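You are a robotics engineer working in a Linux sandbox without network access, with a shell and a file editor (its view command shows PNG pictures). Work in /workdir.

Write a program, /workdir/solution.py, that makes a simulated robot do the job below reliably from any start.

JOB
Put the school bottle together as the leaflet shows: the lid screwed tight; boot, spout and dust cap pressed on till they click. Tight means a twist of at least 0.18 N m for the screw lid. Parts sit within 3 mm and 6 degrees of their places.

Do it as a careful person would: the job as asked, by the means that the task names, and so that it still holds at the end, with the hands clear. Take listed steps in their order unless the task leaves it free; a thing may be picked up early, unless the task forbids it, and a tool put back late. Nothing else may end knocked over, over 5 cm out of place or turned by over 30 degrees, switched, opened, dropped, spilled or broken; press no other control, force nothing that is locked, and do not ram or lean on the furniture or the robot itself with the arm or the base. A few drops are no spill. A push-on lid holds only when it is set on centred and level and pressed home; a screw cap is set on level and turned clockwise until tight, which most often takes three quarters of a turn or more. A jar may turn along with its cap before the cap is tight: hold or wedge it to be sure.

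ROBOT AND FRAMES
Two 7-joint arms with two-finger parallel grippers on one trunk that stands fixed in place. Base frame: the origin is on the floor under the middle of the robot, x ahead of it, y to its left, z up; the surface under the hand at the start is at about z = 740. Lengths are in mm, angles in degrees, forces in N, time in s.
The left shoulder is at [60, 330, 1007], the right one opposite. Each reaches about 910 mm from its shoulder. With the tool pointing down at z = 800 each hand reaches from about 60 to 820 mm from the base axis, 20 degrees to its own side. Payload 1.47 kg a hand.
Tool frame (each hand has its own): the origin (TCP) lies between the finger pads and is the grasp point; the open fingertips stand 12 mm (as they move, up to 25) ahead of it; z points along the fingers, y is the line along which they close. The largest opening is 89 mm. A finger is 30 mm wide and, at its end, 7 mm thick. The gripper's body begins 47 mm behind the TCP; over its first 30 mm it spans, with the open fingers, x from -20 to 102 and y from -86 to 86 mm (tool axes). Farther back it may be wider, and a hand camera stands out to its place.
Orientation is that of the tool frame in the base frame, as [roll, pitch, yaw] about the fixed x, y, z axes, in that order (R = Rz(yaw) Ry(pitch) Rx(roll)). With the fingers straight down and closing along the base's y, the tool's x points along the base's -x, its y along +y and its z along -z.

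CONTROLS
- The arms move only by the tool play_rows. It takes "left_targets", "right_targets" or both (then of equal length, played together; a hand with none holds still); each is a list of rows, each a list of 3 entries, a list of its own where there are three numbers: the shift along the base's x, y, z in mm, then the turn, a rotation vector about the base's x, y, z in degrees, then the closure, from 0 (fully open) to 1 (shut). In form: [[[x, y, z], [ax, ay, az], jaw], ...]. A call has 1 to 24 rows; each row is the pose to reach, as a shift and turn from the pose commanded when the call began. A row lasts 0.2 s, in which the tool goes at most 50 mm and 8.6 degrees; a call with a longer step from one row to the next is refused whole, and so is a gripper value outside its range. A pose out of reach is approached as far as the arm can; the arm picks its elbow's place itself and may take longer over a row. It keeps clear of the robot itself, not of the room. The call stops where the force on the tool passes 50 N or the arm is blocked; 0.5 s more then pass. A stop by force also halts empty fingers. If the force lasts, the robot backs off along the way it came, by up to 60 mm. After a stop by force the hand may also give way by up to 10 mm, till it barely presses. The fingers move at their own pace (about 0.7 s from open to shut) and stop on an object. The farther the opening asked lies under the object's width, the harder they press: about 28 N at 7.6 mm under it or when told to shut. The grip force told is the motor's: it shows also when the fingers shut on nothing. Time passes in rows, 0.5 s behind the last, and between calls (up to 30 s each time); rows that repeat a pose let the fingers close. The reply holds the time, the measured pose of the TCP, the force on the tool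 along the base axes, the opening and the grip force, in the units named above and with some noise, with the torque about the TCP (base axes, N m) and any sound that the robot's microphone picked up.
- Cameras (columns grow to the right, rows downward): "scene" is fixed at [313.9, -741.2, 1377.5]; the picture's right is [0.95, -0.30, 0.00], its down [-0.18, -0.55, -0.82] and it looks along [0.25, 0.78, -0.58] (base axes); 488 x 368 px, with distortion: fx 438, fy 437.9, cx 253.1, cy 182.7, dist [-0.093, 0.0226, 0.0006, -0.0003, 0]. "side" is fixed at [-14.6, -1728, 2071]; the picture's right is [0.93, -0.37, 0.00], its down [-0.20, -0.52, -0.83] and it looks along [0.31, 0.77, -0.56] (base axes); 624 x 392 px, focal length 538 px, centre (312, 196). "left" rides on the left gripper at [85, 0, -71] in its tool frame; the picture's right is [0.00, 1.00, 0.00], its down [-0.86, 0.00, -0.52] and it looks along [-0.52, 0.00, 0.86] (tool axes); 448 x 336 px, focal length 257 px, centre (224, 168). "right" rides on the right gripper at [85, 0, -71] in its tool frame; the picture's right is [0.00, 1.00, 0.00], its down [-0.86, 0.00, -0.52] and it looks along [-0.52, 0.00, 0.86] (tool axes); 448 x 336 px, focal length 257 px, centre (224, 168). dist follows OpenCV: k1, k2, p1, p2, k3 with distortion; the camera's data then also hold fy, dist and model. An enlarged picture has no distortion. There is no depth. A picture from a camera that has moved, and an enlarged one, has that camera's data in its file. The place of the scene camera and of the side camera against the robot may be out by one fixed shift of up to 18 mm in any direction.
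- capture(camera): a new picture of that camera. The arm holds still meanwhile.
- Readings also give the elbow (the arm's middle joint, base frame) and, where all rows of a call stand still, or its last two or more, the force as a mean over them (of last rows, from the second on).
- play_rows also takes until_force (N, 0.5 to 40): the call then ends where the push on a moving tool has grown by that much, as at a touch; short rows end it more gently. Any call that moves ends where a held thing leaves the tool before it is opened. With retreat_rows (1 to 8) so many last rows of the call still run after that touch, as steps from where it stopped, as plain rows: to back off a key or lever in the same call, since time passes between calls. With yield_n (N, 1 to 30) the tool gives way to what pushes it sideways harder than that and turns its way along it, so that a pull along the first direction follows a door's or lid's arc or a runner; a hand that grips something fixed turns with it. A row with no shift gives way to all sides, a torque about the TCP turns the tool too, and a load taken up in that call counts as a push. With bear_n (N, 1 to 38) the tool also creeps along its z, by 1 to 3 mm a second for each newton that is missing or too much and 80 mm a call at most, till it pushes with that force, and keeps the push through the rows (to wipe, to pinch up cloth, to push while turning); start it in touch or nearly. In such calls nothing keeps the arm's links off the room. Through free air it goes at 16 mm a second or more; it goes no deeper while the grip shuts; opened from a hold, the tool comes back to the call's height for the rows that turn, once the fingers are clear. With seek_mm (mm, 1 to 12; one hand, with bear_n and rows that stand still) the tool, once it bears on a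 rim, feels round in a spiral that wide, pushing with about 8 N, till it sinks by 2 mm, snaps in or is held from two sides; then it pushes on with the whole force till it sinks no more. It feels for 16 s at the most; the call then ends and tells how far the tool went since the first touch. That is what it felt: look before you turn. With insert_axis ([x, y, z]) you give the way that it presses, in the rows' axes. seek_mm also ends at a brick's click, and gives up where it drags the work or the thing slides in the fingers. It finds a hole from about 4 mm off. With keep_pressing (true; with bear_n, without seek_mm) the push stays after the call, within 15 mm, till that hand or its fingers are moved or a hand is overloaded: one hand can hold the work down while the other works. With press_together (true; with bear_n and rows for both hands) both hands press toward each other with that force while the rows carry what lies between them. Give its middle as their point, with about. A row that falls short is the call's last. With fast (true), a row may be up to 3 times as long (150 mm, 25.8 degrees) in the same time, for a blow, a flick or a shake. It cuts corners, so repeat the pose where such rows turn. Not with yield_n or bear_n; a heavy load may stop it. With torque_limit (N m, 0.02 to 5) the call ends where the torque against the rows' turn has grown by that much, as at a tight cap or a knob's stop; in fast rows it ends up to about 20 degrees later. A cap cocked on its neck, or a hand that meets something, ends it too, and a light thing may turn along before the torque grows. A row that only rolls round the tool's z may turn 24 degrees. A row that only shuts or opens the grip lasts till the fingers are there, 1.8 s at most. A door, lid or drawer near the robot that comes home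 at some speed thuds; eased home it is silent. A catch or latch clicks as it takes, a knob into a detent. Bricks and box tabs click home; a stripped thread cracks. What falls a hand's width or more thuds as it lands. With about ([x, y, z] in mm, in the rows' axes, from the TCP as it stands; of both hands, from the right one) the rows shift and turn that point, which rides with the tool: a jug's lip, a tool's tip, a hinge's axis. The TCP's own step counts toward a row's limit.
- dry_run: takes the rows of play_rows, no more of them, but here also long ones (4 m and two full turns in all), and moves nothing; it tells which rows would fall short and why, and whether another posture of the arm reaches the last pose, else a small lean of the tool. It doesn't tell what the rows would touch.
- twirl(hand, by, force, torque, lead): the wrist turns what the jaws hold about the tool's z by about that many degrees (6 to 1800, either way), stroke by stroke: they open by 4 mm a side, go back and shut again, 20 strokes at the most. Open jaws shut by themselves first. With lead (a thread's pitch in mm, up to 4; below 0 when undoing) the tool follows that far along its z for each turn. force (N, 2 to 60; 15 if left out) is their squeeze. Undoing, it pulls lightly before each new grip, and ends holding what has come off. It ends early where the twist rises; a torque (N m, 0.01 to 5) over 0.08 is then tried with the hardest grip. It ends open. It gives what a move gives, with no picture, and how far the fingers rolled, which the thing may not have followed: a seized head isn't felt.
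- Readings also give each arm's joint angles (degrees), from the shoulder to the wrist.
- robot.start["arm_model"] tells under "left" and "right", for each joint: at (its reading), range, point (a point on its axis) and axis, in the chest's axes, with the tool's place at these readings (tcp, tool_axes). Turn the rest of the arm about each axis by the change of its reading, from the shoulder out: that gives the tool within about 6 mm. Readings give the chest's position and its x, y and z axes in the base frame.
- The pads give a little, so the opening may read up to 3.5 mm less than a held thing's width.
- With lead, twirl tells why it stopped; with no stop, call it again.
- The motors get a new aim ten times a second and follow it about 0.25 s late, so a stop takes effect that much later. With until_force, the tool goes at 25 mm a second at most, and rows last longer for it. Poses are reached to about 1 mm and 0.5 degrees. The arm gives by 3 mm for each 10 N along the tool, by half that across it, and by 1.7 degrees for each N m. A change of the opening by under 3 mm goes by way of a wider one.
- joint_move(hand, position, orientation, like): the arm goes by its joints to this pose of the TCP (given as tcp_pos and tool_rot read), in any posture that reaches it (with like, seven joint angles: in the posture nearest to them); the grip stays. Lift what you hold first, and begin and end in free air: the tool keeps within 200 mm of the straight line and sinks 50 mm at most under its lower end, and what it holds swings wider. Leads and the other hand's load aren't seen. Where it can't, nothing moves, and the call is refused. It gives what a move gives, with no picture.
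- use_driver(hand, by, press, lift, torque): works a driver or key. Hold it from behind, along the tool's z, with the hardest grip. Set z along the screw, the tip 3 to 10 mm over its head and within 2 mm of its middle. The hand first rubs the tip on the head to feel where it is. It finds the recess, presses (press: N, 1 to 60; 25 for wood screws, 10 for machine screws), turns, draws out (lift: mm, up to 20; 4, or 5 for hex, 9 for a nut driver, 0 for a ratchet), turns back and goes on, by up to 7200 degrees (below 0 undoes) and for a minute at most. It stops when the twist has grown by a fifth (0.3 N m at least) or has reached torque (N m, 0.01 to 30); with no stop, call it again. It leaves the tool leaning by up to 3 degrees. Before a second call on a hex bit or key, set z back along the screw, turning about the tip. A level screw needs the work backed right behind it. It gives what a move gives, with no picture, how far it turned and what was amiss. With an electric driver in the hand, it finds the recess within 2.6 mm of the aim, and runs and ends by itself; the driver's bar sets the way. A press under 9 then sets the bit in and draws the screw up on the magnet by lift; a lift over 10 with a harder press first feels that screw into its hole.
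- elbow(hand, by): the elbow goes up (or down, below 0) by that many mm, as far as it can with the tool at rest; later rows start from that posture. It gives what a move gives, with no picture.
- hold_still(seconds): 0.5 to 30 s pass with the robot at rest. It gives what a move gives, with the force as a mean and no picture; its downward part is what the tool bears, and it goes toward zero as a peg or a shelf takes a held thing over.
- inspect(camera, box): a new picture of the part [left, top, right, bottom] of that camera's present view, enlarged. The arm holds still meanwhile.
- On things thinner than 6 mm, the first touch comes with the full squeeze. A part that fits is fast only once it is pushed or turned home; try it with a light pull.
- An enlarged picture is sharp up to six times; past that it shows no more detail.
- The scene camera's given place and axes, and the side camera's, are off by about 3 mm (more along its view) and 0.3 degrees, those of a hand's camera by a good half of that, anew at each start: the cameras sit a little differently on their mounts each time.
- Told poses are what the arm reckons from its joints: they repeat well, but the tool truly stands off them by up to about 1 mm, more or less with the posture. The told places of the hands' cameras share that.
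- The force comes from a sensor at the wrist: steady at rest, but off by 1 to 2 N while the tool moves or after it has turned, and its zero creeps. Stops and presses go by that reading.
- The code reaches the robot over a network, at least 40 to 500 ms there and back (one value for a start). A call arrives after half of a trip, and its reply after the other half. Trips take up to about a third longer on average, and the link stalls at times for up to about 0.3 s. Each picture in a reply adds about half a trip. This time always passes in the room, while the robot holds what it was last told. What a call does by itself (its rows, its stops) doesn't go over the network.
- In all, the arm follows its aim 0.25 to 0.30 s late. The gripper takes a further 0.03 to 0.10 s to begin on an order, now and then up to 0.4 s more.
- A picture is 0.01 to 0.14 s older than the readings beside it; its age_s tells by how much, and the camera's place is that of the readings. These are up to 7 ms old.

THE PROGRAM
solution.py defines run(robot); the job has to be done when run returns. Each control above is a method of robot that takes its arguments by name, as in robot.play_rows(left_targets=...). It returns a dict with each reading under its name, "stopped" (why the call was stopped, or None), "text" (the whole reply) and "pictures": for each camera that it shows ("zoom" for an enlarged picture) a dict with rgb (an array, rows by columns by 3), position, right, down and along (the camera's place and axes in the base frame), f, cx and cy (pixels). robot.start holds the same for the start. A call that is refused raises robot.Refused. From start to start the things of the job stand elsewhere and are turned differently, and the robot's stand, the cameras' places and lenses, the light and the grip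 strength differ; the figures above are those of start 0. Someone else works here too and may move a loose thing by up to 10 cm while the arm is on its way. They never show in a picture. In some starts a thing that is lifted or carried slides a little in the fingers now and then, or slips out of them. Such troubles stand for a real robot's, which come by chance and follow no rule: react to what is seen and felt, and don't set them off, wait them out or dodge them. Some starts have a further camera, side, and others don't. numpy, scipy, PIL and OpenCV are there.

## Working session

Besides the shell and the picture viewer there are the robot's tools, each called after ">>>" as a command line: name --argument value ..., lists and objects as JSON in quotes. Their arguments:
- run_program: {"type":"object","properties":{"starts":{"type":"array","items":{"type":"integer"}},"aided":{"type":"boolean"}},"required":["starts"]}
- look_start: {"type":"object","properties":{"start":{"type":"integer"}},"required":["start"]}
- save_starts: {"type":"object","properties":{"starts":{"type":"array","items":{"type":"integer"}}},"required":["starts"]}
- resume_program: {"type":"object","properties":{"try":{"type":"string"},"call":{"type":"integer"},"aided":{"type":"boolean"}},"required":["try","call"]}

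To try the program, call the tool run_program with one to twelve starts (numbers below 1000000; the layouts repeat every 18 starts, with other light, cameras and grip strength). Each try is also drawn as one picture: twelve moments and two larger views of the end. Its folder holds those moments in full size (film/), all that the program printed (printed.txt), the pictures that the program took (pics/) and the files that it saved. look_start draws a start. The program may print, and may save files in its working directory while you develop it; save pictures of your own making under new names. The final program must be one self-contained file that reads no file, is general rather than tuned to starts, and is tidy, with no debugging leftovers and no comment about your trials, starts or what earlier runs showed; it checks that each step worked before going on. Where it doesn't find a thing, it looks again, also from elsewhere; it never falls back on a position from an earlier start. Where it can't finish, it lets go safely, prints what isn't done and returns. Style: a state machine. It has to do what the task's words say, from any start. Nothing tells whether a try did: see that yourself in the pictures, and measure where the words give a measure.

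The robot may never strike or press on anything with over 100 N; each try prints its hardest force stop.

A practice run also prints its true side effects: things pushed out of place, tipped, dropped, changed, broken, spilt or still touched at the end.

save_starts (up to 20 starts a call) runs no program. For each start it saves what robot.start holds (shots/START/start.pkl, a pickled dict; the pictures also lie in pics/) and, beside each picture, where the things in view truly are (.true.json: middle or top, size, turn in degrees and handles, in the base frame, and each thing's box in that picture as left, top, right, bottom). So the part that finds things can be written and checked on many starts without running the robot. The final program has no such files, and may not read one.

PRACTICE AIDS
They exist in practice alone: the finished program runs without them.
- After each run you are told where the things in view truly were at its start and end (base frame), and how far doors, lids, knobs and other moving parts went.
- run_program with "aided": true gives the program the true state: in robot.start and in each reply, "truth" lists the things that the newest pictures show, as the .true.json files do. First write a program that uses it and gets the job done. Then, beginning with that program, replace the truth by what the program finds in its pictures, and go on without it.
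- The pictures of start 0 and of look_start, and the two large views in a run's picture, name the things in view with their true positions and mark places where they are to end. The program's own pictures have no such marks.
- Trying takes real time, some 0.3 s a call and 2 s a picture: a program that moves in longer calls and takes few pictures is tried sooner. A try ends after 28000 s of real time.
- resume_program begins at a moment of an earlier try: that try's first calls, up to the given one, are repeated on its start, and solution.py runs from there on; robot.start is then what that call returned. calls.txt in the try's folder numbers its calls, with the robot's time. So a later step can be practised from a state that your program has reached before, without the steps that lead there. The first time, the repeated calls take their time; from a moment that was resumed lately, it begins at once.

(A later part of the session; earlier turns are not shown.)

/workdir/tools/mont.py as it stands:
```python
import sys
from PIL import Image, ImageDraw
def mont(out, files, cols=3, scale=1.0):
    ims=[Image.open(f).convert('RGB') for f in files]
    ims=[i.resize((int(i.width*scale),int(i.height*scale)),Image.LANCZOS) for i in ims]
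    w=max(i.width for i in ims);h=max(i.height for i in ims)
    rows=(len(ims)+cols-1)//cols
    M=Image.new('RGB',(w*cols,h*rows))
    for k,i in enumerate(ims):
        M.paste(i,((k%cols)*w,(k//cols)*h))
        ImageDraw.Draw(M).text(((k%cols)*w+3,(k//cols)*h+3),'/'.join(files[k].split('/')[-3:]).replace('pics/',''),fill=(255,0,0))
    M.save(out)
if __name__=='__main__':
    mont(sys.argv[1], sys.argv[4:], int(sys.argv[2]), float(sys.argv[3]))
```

>>> run_program --starts '[212,213,214,215,216,217,218,219,220,221,222,223]' --aided true

```text
start 212: the program ran to its end; ended at 2096 s after 1691 calls; force stops 0; side effects: none; picture: runs/050_start212/film.png
truly, at the start (base frame, mm): bottle boot middle [426.0, 133.0, 753.0], turned 48.0 degrees; carry ring middle [561.0, -117.0, 762.0], turned 144.0 degrees; drinking straw middle [673.0, -242.0, 753.0], turned 83.0 degrees; sealing ring middle [633.0, -169.0, 760.0], turned 54.0 degrees; school bottle middle [497.0, 37.0, 813.0], turned -103.0 degrees; screw lid middle [409.0, -119.0, 761.0], turned -119.0 degrees; drinking spout middle [700.0, 38.0, 755.0], turned -90.0 degrees; dust cap middle [634.0, 138.0, 764.0], turned -25.0 degrees; drying stand middle [629.0, -166.0, 770.0], turned -126.0 degrees; bottle leaflet middle [870.0, -82.0, 873.0], turned -90.0 degrees
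truly, at the end (base frame, mm): bottle boot middle [451.0, 113.0, 753.0], turned 51.0 degrees; carry ring middle [436.0, 115.0, 871.0], turned 175.0 degrees; sealing ring middle [451.0, 114.0, 896.0], turned -125.0 degrees; school bottle middle [451.0, 113.0, 818.0], turned 54.0 degrees; screw lid middle [451.0, 113.0, 897.0], turned 106.0 degrees; drinking spout middle [451.0, 113.0, 924.0], turned -166.0 degrees; dust cap middle [560.0, 45.0, 764.0], turned -27.0 degrees
[tube]; PLAN: no hand finds room or reach for the straw; [drop straw 245]; CARRY: the straw has slipped; APPROACH: the straw is not seen where it was; [drop lid 26]; CARRY: the lid has slipped; APPROACH: the lid is not seen where it was; The lid bears 0.34 N m.; [drop spout 26]; CARRY: the spout has slipped; APPROACH: the spout is not seen where it was; CARRY: stopped in row 15 (left hand): the held thing left the tool; [drop dust cap 26]; CARRY: the dust cap has slipped; PUT_DOWN: nothing is felt under the dust cap x23; GIVE_UP: nothing is felt under the dust cap; Not done: dust cap.

start 213: the program ran to its end; ended at 1166 s after 1112 calls; force stops 0; side effects: none; picture: runs/050_start213/film.png
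truly, at the start (base frame, mm): bottle boot middle [415.0, -25.0, 753.0], turned -71.0 degrees; carry ring middle [449.0, -178.0, 762.0], turned -180.0 degrees; drinking straw middle [496.0, -280.0, 753.0], turned -34.0 degrees; sealing ring middle [538.0, -178.0, 760.0], turned 90.0 degrees; school bottle middle [586.0, -45.0, 813.0], turned 72.0 degrees; screw lid middle [425.0, 90.0, 761.0], turned -118.0 degrees; drinking spout middle [488.0, -44.0, 755.0], turned -81.0 degrees; dust cap middle [604.0, 40.0, 764.0], turned 72.0 degrees; drying stand middle [533.0, -178.0, 770.0], turned -90.0 degrees
truly, at the end (base frame, mm): bottle boot middle [519.0, 121.0, 753.0], turned -78.0 degrees; carry ring middle [505.0, 121.0, 871.0], turned -179.0 degrees; drinking straw middle [574.0, -57.0, 753.0], turned 24.0 degrees; sealing ring middle [538.0, -178.0, 760.0], turned 90.0 degrees; school bottle middle [519.0, 121.0, 818.0], turned -168.0 degrees; screw lid middle [425.0, 90.0, 761.0], turned -118.0 degrees; drinking spout middle [488.0, -44.0, 755.0], turned -81.0 degrees; dust cap middle [604.0, 40.0, 764.0], turned 72.0 degrees
[tube]; [drop straw 26]; CARRY: the straw has slipped; PUT_DOWN: nothing is felt under the straw x21; GIVE_UP: nothing is felt under the straw; Not done: straw, sealing ring, lid, spout, dust cap.

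start 214: the program ran to its end; ended at 721 s after 522 calls; force stops 0; side effects: none; picture: runs/050_start214/film.png
truly, at the start (base frame, mm): bottle boot middle [446.0, 261.0, 753.0], turned -93.0 degrees; carry ring middle [424.0, -67.0, 762.0], turned 177.0 degrees; drinking straw middle [550.0, 156.0, 753.0], turned 30.0 degrees; sealing ring middle [513.0, -72.0, 760.0], turned 87.0 degrees; school bottle middle [688.0, 250.0, 813.0], turned 60.0 degrees; screw lid middle [420.0, 80.0, 761.0], turned -91.0 degrees; drinking spout middle [547.0, 9.0, 755.0], turned 119.0 degrees; dust cap middle [677.0, 113.0, 764.0], turned 126.0 degrees; drying stand middle [508.0, -72.0, 770.0], turned -93.0 degrees; bottle leaflet middle [846.0, 57.0, 873.0], turned -90.0 degrees
truly, at the end (base frame, mm): bottle boot middle [379.0, 182.0, 753.0], turned 146.0 degrees; carry ring middle [365.0, 181.0, 871.0], turned -173.0 degrees; drinking straw middle [379.0, 182.0, 837.0], turned 4.0 degrees; sealing ring middle [513.0, -72.0, 760.0], turned 87.0 degrees; school bottle middle [379.0, 182.0, 818.0], turned 70.0 degrees; screw lid middle [420.0, 80.0, 761.0], turned -91.0 degrees; drinking spout middle [547.0, 9.0, 755.0], turned 119.0 degrees; dust cap middle [677.0, 113.0, 764.0], turned 126.0 degrees; drying stand middle [508.0, -72.0, 770.0], turned -93.0 degrees
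[tube]; [drop straw 173]; SET_ON: the straw has slipped; APPROACH: the straw is not seen where it was x2; RECOVER: the right hand does not reach where it should x16; LET_GO: the right hand does not reach where it should; FINISH: the right hand does not reach where it should; Not done: straw, sealing ring, lid, spout, dust cap.

start 215: the program ran to its end; ended at 750 s after 516 calls; force stops 0; side effects: none; picture: runs/050_start215/film.png
truly, at the start (base frame, mm): bottle boot middle [617.0, -61.0, 753.0], turned 3.0 degrees; carry ring middle [489.0, -160.0, 762.0], turned -180.0 degrees; drinking straw middle [485.0, -268.0, 753.0], turned 117.0 degrees; sealing ring middle [578.0, -160.0, 760.0], turned 90.0 degrees; school bottle middle [683.0, 84.0, 813.0], turned -14.0 degrees; screw lid middle [446.0, 32.0, 761.0], turned -40.0 degrees; drinking spout middle [391.0, 173.0, 755.0], turned -26.0 degrees; dust cap middle [539.0, 97.0, 764.0], turned 74.0 degrees; drying stand middle [573.0, -160.0, 770.0], turned -90.0 degrees; plait tassel middle [723.0, 372.0, 754.0], turned -90.0 degrees
truly, at the end (base frame, mm): bottle boot middle [570.0, 0.0, 753.0], turned -177.0 degrees; carry ring middle [583.0, 0.0, 871.0], turned 1.0 degrees; drinking straw middle [735.0, 128.0, 753.0], turned 15.0 degrees; sealing ring middle [578.0, -160.0, 760.0], turned 90.0 degrees; school bottle middle [570.0, 0.0, 818.0], turned 127.0 degrees; screw lid middle [446.0, 32.0, 761.0], turned -40.0 degrees; drinking spout middle [391.0, 173.0, 755.0], turned -26.0 degrees; dust cap middle [488.0, 154.0, 764.0], turned 74.0 degrees
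CALIBRATE: the views of the dust cap do not agree; [tube]; [drop straw 258]; CARRY: the straw has slipped; APPROACH: the straw is not seen where it was; PLAN: no hand finds room or reach for the straw x6; MOVE_STACK: there is no better place for the bottle x6; Not done: straw, sealing ring, lid, spout, dust cap.

start 216: the program ran to its end; ended at 1090 s after 1117 calls; force stops 0; side effects: none; picture: runs/050_start216/film.png
truly, at the start (base frame, mm): bottle boot middle [509.0, -117.0, 753.0], turned 25.0 degrees; carry ring middle [499.0, -258.0, 762.0], turned -168.0 degrees; drinking straw middle [706.0, -287.0, 753.0], turned 151.0 degrees; sealing ring middle [586.0, -240.0, 760.0], turned 102.0 degrees; school bottle middle [470.0, 7.0, 813.0], turned 119.0 degrees; screw lid middle [651.0, -23.0, 761.0], turned 154.0 degrees; drinking spout middle [733.0, 138.0, 755.0], turned 54.0 degrees; dust cap middle [593.0, 103.0, 764.0], turned -29.0 degrees; drying stand middle [582.0, -241.0, 770.0], turned -78.0 degrees; plait tassel middle [773.0, 322.0, 754.0], turned -90.0 degrees
truly, at the end (base frame, mm): bottle boot middle [508.0, -117.0, 753.0], turned 25.0 degrees; carry ring middle [523.0, -115.0, 871.0], turned 2.0 degrees; drinking straw middle [504.0, 7.0, 753.0], turned -153.0 degrees; sealing ring middle [586.0, -240.0, 760.0], turned 102.0 degrees; school bottle middle [508.0, -117.0, 818.0], turned 99.0 degrees; screw lid middle [651.0, -23.0, 761.0], turned 154.0 degrees; drinking spout middle [733.0, 138.0, 755.0], turned 54.0 degrees; dust cap middle [593.0, 103.0, 764.0], turned -29.0 degrees
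[tube]; [drop straw 26]; CARRY: the straw has slipped; PUT_DOWN: nothing is felt under the straw x22; GIVE_UP: nothing is felt under the straw; Not done: straw, sealing ring, lid, spout, dust cap.

start 217: the program ran to its end; ended at 896 s after 703 calls; force stops 0; side effects: none; picture: runs/050_start217/film.png
truly, at the start (base frame, mm): bottle boot middle [642.0, 37.0, 753.0], turned 27.0 degrees; carry ring middle [538.0, -63.0, 762.0], turned 164.0 degrees; drinking straw middle [414.0, -16.0, 753.0], turned 170.0 degrees; sealing ring middle [624.0, -87.0, 760.0], turned 74.0 degrees; school bottle middle [607.0, 143.0, 813.0], turned 6.0 degrees; screw lid middle [499.0, 142.0, 761.0], turned -14.0 degrees; drinking spout middle [385.0, 245.0, 755.0], turned 141.0 degrees; dust cap middle [545.0, 258.0, 764.0], turned -87.0 degrees; drying stand middle [619.0, -86.0, 770.0], turned -106.0 degrees; plait tassel middle [723.0, 422.0, 754.0], turned -90.0 degrees
truly, at the end (base frame, mm): bottle boot middle [410.0, -171.0, 753.0], turned -132.0 degrees; carry ring middle [423.0, -168.0, 871.0], turned 14.0 degrees; drinking straw middle [410.0, -171.0, 837.0], turned 127.0 degrees; sealing ring middle [410.0, -171.0, 896.0], turned 144.0 degrees; school bottle middle [410.0, -171.0, 818.0], turned -64.0 degrees; screw lid middle [492.0, -75.0, 761.0], turned -167.0 degrees; drinking spout middle [385.0, 245.0, 755.0], turned 141.0 degrees; dust cap middle [545.0, 258.0, 764.0], turned -87.0 degrees
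[tube]; [drop straw 172]; SET_ON: the straw has slipped; APPROACH: the straw is not seen where it was; SURVEY: the straw is nowhere to be seen; [drop lid 26]; CARRY: the lid has slipped; APPROACH: the lid is not seen where it was; CARRY: stopped in row 15 (right hand): the held thing left the tool; PLAN: no hand finds room or reach for the lid x6; MOVE_STACK: there is no better place for the bottle x5; Not done: lid, spout, dust cap.

start 218: the program ran to its end; ended at 1401 s after 1408 calls; force stops 0; side effects: none; picture: runs/050_start218/film.png
truly, at the start (base frame, mm): bottle boot middle [490.0, 66.0, 753.0], turned -67.0 degrees; carry ring middle [400.0, -262.0, 762.0], turned 169.0 degrees; drinking straw middle [706.0, 0.0, 753.0], turned 22.0 degrees; sealing ring middle [487.0, -280.0, 760.0], turned 79.0 degrees; school bottle middle [444.0, -108.0, 813.0], turned 134.0 degrees; screw lid middle [600.0, 28.0, 761.0], turned 132.0 degrees; drinking spout middle [743.0, 108.0, 755.0], turned 179.0 degrees; dust cap middle [612.0, -113.0, 764.0], turned -155.0 degrees; drying stand middle [483.0, -279.0, 770.0], turned -101.0 degrees; plait tassel middle [723.0, 272.0, 754.0], turned -90.0 degrees; moon ornament middle [716.0, 350.0, 750.0], turned -90.0 degrees; jewellery tray middle [763.0, 305.0, 745.0], turned -90.0 degrees
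truly, at the end (base frame, mm): bottle boot middle [500.0, -27.0, 753.0], turned -70.0 degrees; carry ring middle [486.0, -28.0, 871.0], turned -176.0 degrees; drinking straw middle [501.0, -27.0, 837.0], turned -56.0 degrees; sealing ring middle [500.0, -27.0, 896.0], turned 108.0 degrees; school bottle middle [500.0, -27.0, 818.0], turned -116.0 degrees; screw lid middle [531.0, 70.0, 761.0], turned -99.0 degrees; drinking spout middle [743.0, 108.0, 755.0], turned 179.0 degrees; dust cap middle [612.0, -113.0, 764.0], turned -155.0 degrees; drying stand middle [483.0, -279.0, 770.0], turned -101.0 degrees
CALIBRATE: the views of the boot do not agree; [tube]; [drop straw 172]; SET_ON: the straw has slipped; APPROACH: the straw is not seen where it was; SURVEY: the straw is nowhere to be seen; [drop lid 113]; CARRY: the lid has slipped; PUT_DOWN: nothing is felt under the lid x23; GIVE_UP: nothing is felt under the lid; Not done: lid, spout, dust cap.

start 219: the program ran to its end; ended at 1750 s after 1640 calls; force stops 0; side effects: none; picture: runs/050_start219/film.png
truly, at the start (base frame, mm): bottle boot middle [488.0, 103.0, 753.0], turned -91.0 degrees; carry ring middle [489.0, -260.0, 762.0], turned -180.0 degrees; drinking straw middle [481.0, -351.0, 753.0], turned -81.0 degrees; sealing ring middle [578.0, -260.0, 760.0], turned 90.0 degrees; school bottle middle [606.0, -63.0, 813.0], turned 45.0 degrees; screw lid middle [585.0, 34.0, 761.0], turned 174.0 degrees; drinking spout middle [470.0, -110.0, 755.0], turned 7.0 degrees; dust cap middle [555.0, -148.0, 764.0], turned 178.0 degrees; drying stand middle [573.0, -260.0, 770.0], turned -90.0 degrees; plait tassel middle [723.0, 272.0, 754.0], turned -90.0 degrees
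truly, at the end (base frame, mm): bottle boot middle [492.0, 103.0, 753.0], turned -105.0 degrees; carry ring middle [479.0, 107.0, 871.0], turned 166.0 degrees; drinking straw middle [493.0, 103.0, 837.0], turned -72.0 degrees; sealing ring middle [494.0, 103.0, 896.0], turned -117.0 degrees; school bottle middle [492.0, 103.0, 818.0], turned -149.0 degrees; screw lid middle [492.0, 103.0, 897.0], turned -127.0 degrees; drinking spout middle [492.0, 103.0, 924.0], turned 47.0 degrees; dust cap middle [492.0, 103.0, 927.0], turned -138.0 degrees
[tube]; [drop straw 106]; CARRY: the straw has slipped; APPROACH: the straw is not seen where it was; [drop lid 162]; CARRY: the lid has slipped; APPROACH: the lid is not seen where it was; The lid bears 0.39 N m.; [drop spout 26]; CARRY: the spout has slipped; APPROACH: the spout is not seen where it was; [drop dust cap 222]; SET_ON: the dust cap has slipped; PUT_DOWN: nothing is felt under the dust cap x23; GIVE_UP: nothing is felt under the dust cap; Not done: dust cap.

start 220: the program ran to its end; ended at 2499 s after 1723 calls; force stops 0; side effects: none; picture: runs/050_start220/film.png
truly, at the start (base frame, mm): bottle boot middle [472.0, -43.0, 753.0], turned 139.0 degrees; carry ring middle [407.0, -211.0, 762.0], turned -171.0 degrees; drinking straw middle [696.0, -98.0, 753.0], turned 158.0 degrees; sealing ring middle [495.0, -197.0, 760.0], turned 99.0 degrees; school bottle middle [752.0, -251.0, 813.0], turned -86.0 degrees; screw lid middle [638.0, 122.0, 761.0], turned -106.0 degrees; drinking spout middle [605.0, 8.0, 755.0], turned -143.0 degrees; dust cap middle [572.0, -66.0, 764.0], turned 174.0 degrees; drying stand middle [490.0, -198.0, 770.0], turned -81.0 degrees; clear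 cover middle [688.0, -685.0, 793.0], turned -90.0 degrees; plait tassel middle [723.0, 322.0, 754.0], turned -90.0 degrees
truly, at the end (base frame, mm): bottle boot middle [449.0, -89.0, 753.0], turned 129.0 degrees; carry ring middle [435.0, -86.0, 871.0], turned 171.0 degrees; drinking straw middle [448.0, -89.0, 837.0], turned 162.0 degrees; sealing ring middle [448.0, -89.0, 896.0], turned -29.0 degrees; school bottle middle [449.0, -89.0, 818.0], turned 35.0 degrees; screw lid middle [449.0, -89.0, 897.0], turned 18.0 degrees; drinking spout middle [449.0, -89.0, 924.0], turned -103.0 degrees; dust cap middle [504.0, -106.0, 764.0], turned -60.0 degrees
[tube]; APPROACH: the straw is not seen where it was x2; [drop straw 172]; SET_ON: the straw has slipped; SURVEY: the straw is nowhere to be seen; [drop lid 26]; CARRY: the lid has slipped; APPROACH: the lid is not seen where it was; The lid bears 0.28 N m.; [drop spout 50]; CARRY: the spout has slipped; APPROACH: the spout is not seen where it was; PLAN: no hand finds room or reach for the spout; [drop dust cap 185]; CARRY: the dust cap has slipped; PUT_DOWN: nothing is felt under the dust cap x23; GIVE_UP: nothing is felt under the dust cap; Not done: dust cap.

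start 221: the program ran to its end; ended at 1383 s after 1285 calls; force stops 0; side effects: none; picture: runs/050_start221/film.png
truly, at the start (base frame, mm): bottle boot middle [346.0, -198.0, 753.0], turned 107.0 degrees; carry ring middle [452.0, -179.0, 762.0], turned -180.0 degrees; drinking straw middle [339.0, -46.0, 751.0], turned 62.0 degrees; sealing ring middle [541.0, -178.0, 760.0], turned 90.0 degrees; school bottle middle [567.0, 171.0, 813.0], turned 177.0 degrees; screw lid middle [338.0, 63.0, 761.0], turned -39.0 degrees; drinking spout middle [587.0, -41.0, 755.0], turned -49.0 degrees; dust cap middle [413.0, 176.0, 764.0], turned -66.0 degrees; drying stand middle [536.0, -178.0, 770.0], turned -90.0 degrees
truly, at the end (base frame, mm): bottle boot middle [491.0, 41.0, 753.0], turned 156.0 degrees; carry ring middle [505.0, 42.0, 871.0], turned -1.0 degrees; drinking straw middle [491.0, 42.0, 837.0], turned 88.0 degrees; sealing ring middle [491.0, 42.0, 896.0], turned -161.0 degrees; school bottle middle [491.0, 41.0, 818.0], turned -32.0 degrees; screw lid middle [447.0, -4.0, 761.0], turned -62.0 degrees; drinking spout middle [590.0, -40.0, 755.0], turned -48.0 degrees; dust cap middle [413.0, 176.0, 764.0], turned -66.0 degrees
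[tube]; [drop straw 254]; CARRY: the straw has slipped; APPROACH: the straw is not seen where it was; GRASP: the lid is not seen where it was; [drop lid 178]; CARRY: the lid has slipped; PUT_DOWN: nothing is felt under the lid x20; GIVE_UP: nothing is felt under the lid; Not done: lid, spout, dust cap.

start 222: the program ran to its end; ended at 2960 s after 2100 calls; force stops 0; side effects: none; picture: runs/050_start222/film.png
truly, at the start (base frame, mm): bottle boot middle [439.0, 237.0, 753.0], turned 26.0 degrees; carry ring middle [450.0, -145.0, 762.0], turned -175.0 degrees; drinking straw middle [634.0, -118.0, 753.0], turned -130.0 degrees; sealing ring middle [539.0, -136.0, 760.0], turned 95.0 degrees; school bottle middle [433.0, 4.0, 813.0], turned 104.0 degrees; screw lid middle [718.0, 15.0, 761.0], turned 169.0 degrees; drinking spout middle [617.0, 116.0, 755.0], turned 74.0 degrees; dust cap middle [554.0, 87.0, 764.0], turned 176.0 degrees; drying stand middle [534.0, -137.0, 770.0], turned -85.0 degrees; plait tassel middle [723.0, 422.0, 754.0], turned -90.0 degrees; moon ornament middle [716.0, 500.0, 750.0], turned -90.0 degrees; jewellery tray middle [763.0, 455.0, 745.0], turned -90.0 degrees; large head jewel middle [803.0, 415.0, 750.0], turned -90.0 degrees
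truly, at the end (base frame, mm): bottle boot middle [441.0, 138.0, 753.0], turned 6.0 degrees; carry ring middle [427.0, 138.0, 871.0], turned 179.0 degrees; drinking straw middle [440.0, 137.0, 837.0], turned 168.0 degrees; sealing ring middle [440.0, 137.0, 896.0], turned -145.0 degrees; school bottle middle [441.0, 138.0, 818.0], turned -107.0 degrees; screw lid middle [441.0, 138.0, 897.0], turned -140.0 degrees; drinking spout middle [441.0, 138.0, 924.0], turned -84.0 degrees; dust cap middle [441.0, 138.0, 927.0], turned -92.0 degrees; heat knob middle [538.0, -660.0, 749.0], turned -40.0 degrees
[tube]; PLAN: no hand finds room or reach for the straw; MOVE_STACK: there is no better place for the bottle x2; [drop straw 162]; CARRY: the straw has slipped; APPROACH: the straw is not seen where it was; [drop lid 27]; CARRY: the lid has slipped; APPROACH: the lid is not seen where it was; The lid bears 0.28 N m.; [drop spout 200]; SET_ON: the spout has slipped; APPROACH: the spout is not seen where it was x2; PLAN: no hand finds room or reach for the spout; SURVEY: the spout is nowhere to be seen; CHECK: the spout is loose, 1.8 mm above its place, tilted by 1; [drop dust cap 221]; SET_ON: the dust cap has slipped; PUT_DOWN: nothing is felt under the dust cap x23; GIVE_UP: nothing is felt under the dust cap; Not done: dust cap.

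start 223: the program ran to its end; ended at 1770 s after 1402 calls; force stops 0; side effects: none; picture: runs/050_start223/film.png
truly, at the start (base frame, mm): bottle boot middle [492.0, 42.0, 753.0], turned 83.0 degrees; carry ring middle [434.0, -107.0, 762.0], turned 174.0 degrees; drinking straw middle [608.0, 33.0, 753.0], turned -144.0 degrees; sealing ring middle [523.0, -116.0, 760.0], turned 84.0 degrees; school bottle middle [671.0, 237.0, 813.0], turned 154.0 degrees; screw lid middle [682.0, -73.0, 761.0], turned -71.0 degrees; drinking spout middle [531.0, 197.0, 755.0], turned 2.0 degrees; dust cap middle [361.0, 50.0, 764.0], turned -52.0 degrees; drying stand middle [518.0, -115.0, 770.0], turned -96.0 degrees
truly, at the end (base frame, mm): bottle boot middle [410.0, 171.0, 753.0], turned -117.0 degrees; carry ring middle [397.0, 171.0, 871.0], turned -176.0 degrees; drinking straw middle [411.0, 171.0, 837.0], turned 38.0 degrees; sealing ring middle [411.0, 171.0, 896.0], turned -27.0 degrees; school bottle middle [410.0, 171.0, 818.0], turned 154.0 degrees; screw lid middle [463.0, 104.0, 761.0], turned 87.0 degrees; drinking spout middle [531.0, 197.0, 755.0], turned 2.0 degrees; dust cap middle [361.0, 50.0, 764.0], turned -52.0 degrees; heat knob middle [488.0, -660.0, 749.0], turned -40.0 degrees
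[tube]; [drop straw 173]; SET_ON: the straw has slipped; APPROACH: the straw is not seen where it was; SURVEY: the straw is nowhere to be seen; [drop lid 193]; CARRY: the lid has slipped; PUT_DOWN: nothing is felt under the lid x23; GIVE_UP: nothing is felt under the lid; Not done: lid, spout, dust cap.
```

```bash
cd /workdir && n=$(grep -n "PRINT RECOVER: the right" runs/050_start214/log.txt | head -1 | cut -d: -f1); sed -n "$((n-42)),$((n))p" runs/050_start214/log.txt | grep -v "  fit" | cut -c1-330 | sed -e 's/right hand out of reach, approached as far as the arm can//' | uniq -f 30 -w 0 | head -5;  sed -n "$((n-42)),$((n))p" runs/050_start214/log.txt | grep -v "  fit" | sed -e 's/right hand out of reach, approached as far as the arm can//' -e 's/ g .* q / q /' | cut -c1-200
```

```text
    #318 t474.2 l play_1 [316.0, 53.0, 922.8] [179.9, 0.2, 9.9] w 88.8 g 0.0 F [-0.7, -0.1, -0.6] Tz -0.03 q [12, -17, 33, 139, 11, 55, 47]
    #318 t474.2 l play_1 [316.0, 53.0, 922.8] [179.9, 0.2, 9.9] w 88.8 q [12, -17, 33, 139, 11, 55, 47]
    #319 t477.6 l play_12 [300.0, 470.3, 1079.9] [179.9, -0.1, 79.1] w 88.8 q [-21, -39, -6, 132, -4, 87, 53]
    #320 t478.9 r play_1 [300.0, -469.7, 1080.0] [180.0, 0.3, -130.4] w 88.8 q [-8, -41, -14, 132, -9, 88, 111]
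    #321 t482.1 r play_8 [518.9, -270.1, 1100.7] [-179.8, -0.2, -90.2] w 88.8 q [8, -2, 0, 98, 0, 84, 97]
    #324 t485.7 r play_1 [519.8, -270.0, 1099.4] [-179.8, -0.2, -90.2] w 88.8 q [8, -2, 0, 98, 0, 84, 97]
    #325 t488.2 r play_8 [419.4, -139.3, 1100.2] [-180.0, 0.1, -149.9] w 88.8 q [11, -14, 14, 109, 3, 84, 174]
    #328 t491.1 r play_1 [419.7, -139.3, 1100.6] [179.9, 0.1, -149.7] w 88.8 q [11, -14, 14, 109, 3, 84, 174]
    #329 t494.7 r play_14 [600.5, -150.3, 1099.8] [179.8, 0.3, -39.9] w 88.8 q [9, 21, 12, 67, -4, 91, 60]
    #332 t497.6 r play_1 [600.3, -150.3, 1099.8] [179.8, 0.3, -40.1] w 88.8 q [9, 21, 12, 67, -4, 91, 61]
    #333 t501.9 r play_17 [519.7, -230.0, 1099.9] [179.9, -0.3, 90.1] w 88.8 q [-4, -1, 16, 96, 0, 84, -78]
    #336 t504.8 r play_1 [519.9, -229.7, 1099.9] [179.9, -0.3, 89.9] w 88.8 q [-4, -1, 16, 96, 0, 84, -78]
    #337 t507.0 r play_7 [479.5, -480.2, 1099.5] [179.9, -0.1, 90.1] w 88.8 q [-17, -6, -2, 102, 0, 84, -109]
    #340 t510.8 r play_5 [299.7, -470.5, 1080.5] [-179.8, -0.1, 70.1] w 88.8 q [-22, -39, -5, 131, -3, 87, -96]
    #341 t511.8 l play_1 [299.7, 470.2, 1079.9] [179.9, -0.2, 79.0] w 88.8 q [-21, -39, -6, 132, -4, 87, 53]
    #342 t515.5 l play_10 [419.9, 110.6, 1100.1] [-179.6, 0.0, 150.2] w 88.8 q [-35, -21, 54, 105, 17, 87, 166]
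    #343 t516.8 l elbow0 [419.9, 110.7, 1099.5] [-179.7, 0.0, 150.2] w 88.8 q [-25, -17, 47, 106, 13, 85, 170] !! left hand out of reach, approached as far as the arm can: row 1
    #346 t519.7 l play_1 [419.9, 110.6, 1099.5] [-179.6, 0.0, 150.2] w 88.8 q [-25, -17, 47, 106, 13, 85, 170]
    #347 t523.4 l play_14 [600.3, 149.7, 1099.8] [179.7, 0.2, 39.8] w 88.8 q [-14, 26, 48, 67, -19, 93, 69]
    #348 settled by 0.5
PLAN straw left #350 t524.7
    #351 t530.1 l play_11 [300.9, 469.2, 1080.7] [-179.9, 0.1, 99.8] w 88.8 q [-51, -40, 14, 131, 9, 88, 58]
APPROACH straw right #351 t530.1
    #352 t531.7 r play_1 [300.1, -470.3, 1080.2] [-179.8, -0.1, 70.1] w 28.5 q [-22, -39, -5, 131, -3, 87, -96]
    #353 t537.0 r play_18 [262.6, 225.4, 944.5] [-160.1, -6.9, -151.2] w 28.5 q [53, 53, 46, 50, -40, 108, -123]
    #354 t539.2 r play_3 [263.3, 225.6, 846.9] [-160.1, -6.9, -151.2] w 28.5 q [49, 56, 45, 63, -41, 95, -119]
    #355 t540.8 r elbow0 [262.8, 225.4, 846.5] [-160.1, -6.9, -151.2] w 28.5 q [64, 48, 15, 65, -19, 87, -128] !! : row 1
PRINT APPROACH: the straw is not seen where it was
RECOVER straw right #357 t542.2
    #358 t543.9 r play_1 [262.9, 225.5, 846.6] [-160.1, -6.9, -151.2] w 28.5 q [64, 48, 15, 65, -19, 87, -128]
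    #359 t544.9 r play_1 [262.9, 225.5, 846.6] [-160.1, -6.9, -151.2] w 28.5 q [64, 48, 15, 65, -19, 87, -128]
    #360 t546.0 r play_1 [262.9, 225.8, 848.8] [-160.1, -6.9, -151.2] w 28.5 q [64, 48, 15, 64, -19, 87, -128]
    #361 t547.6 r play_5 [259.4, 243.1, 896.3] [-160.1, -6.9, -151.2] w 28.5 q [67, 52, 15, 50, -19, 98, -130] !! : row 4 (row 4: the arm would meet the other arm; short by 5.0 mm and 0.0 degrees)
    #362 t548.6 r play_2 [259.4, 243.1, 896.1] [-160.1, -6.9, -151.2] w 28.5 q [67, 52, 15, 50, -19, 98, -130] !! : row 1 (row 1: the arm would meet the other arm; short by 9.0 mm and 0.0 degrees)
    #363 t549.8 r play_2 [259.4, 243.1, 896.1] [-160.1, -6.9, -151.2] w 28.5 q [67, 52, 15, 50, -19, 98, -130] !! : row 1 (row 1: the arm would meet the other arm; short by 9.0 mm and 0.0 degrees)
    #364 t550.8 r play_2 [259.4, 243.1, 896.1] [-160.1, -6.9, -151.2] w 28.5 q [67, 52, 15, 50, -19, 98, -130] !! : row 1 (row 1: the arm would meet the other arm; short by 9.0 mm and 0.0 degrees)
    #365 t551.8 r play_2 [259.4, 243.1, 896.1] [-160.1, -6.9, -151.2] w 28.5 q [67, 52, 15, 50, -19, 98, -130] !! : row 1 (row 1: the arm would meet the other arm; short by 9.0 mm and 0.0 degrees)
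    #366 t552.8 r play_2 [259.4, 243.1, 896.1] [-160.1, -6.9, -151.2] w 28.5 q [67, 52, 15, 50, -19, 98, -130] !! : row 1 (row 1: the arm would meet the other arm; short by 9.0 mm and 0.0 degrees)
PRINT RECOVER: the right hand does not reach where it should
```

```bash
cd /workdir && grep -B1 "PRINT CALIBRATE" runs/050_start21[58]/log.txt | cut -c1-260; for r in 215 217; do ls runs/050_start$r/pics/*_right.png | tail -1;  ls runs/050_start$r/pics/*_left.png | tail -1; done > /tmp/l; python3 tools/mont.py view/a.png 2 1.4 $(cat /tmp/l); grep "fit.* lid" runs/050_start217/log.txt | tail -3 | cut -c1-200;  grep "fit.* straw" runs/050_start215/log.txt | tail -2 | cut -c1-200
```

```text
runs/050_start215/log.txt-  fit28 #56 dust cap q0.18 n1098 at [540.5  96.3 763.7] tilt 0.0 d [ 0.3 -1.5 -0.1 -0.   0.   0.   0.   1.3 -5.4  0.   0.   0. ] err [ 52.5 -57.7  -0.3] true tilt 0
runs/050_start215/log.txt:PRINT CALIBRATE: the views of the dust cap do not agree
--
runs/050_start218/log.txt-  fit29 #54 boot q0.20 n832 at [491.8  66.5 753. ] tilt 0.0 d [ 0.8  0.7  0.   0.  -0.   0.  -0.  -1.   4.1  0.  -0.  -0. ] err [-6.2 94.5 -0. ] true tilt 0
runs/050_start218/log.txt:PRINT CALIBRATE: the views of the boot do not agree
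  fit314 #691 lid q0.96 n222 at [493.7 -70.9 760.7] tilt 140.0 d [-0.6 -2.3 -0.9  0.8 -0.5  1.5] err [ 1.7  4.1 -0.3] true tilt 141
  fit315 #691 lid q0.49 n190 at [491.7 -74.6 761.4] tilt 139.8 d [ 1.8 -0.2 -0.2 -1.3 -0.7  4.5] err [-0.3  0.4  0.4] true tilt 141
  fit316 #691 lid q0.25 n183 at [490.8 -72.7 760.5] tilt 180.0 d [ 0.8 -3.   0.   0.   0.  -0. ] err [-1.2  2.3 -0.5] true tilt 141
  fit244 #491 straw's flange q0.20 n125 at [664.6  -8.7 901.1] tilt 0.0 d [-2.1  2.   0.   0.  -0.   0. ] err [ -70.4 -136.7   83.6] true tilt 83
  fit246 #498 straw q0.93 n257 at [734.4 127.2 753.3] tilt 83.3 d [ 0.9  0.  -0.1  0.3  0.1  0.1] err [-0.6 -0.8  0.3] true tilt 83
```

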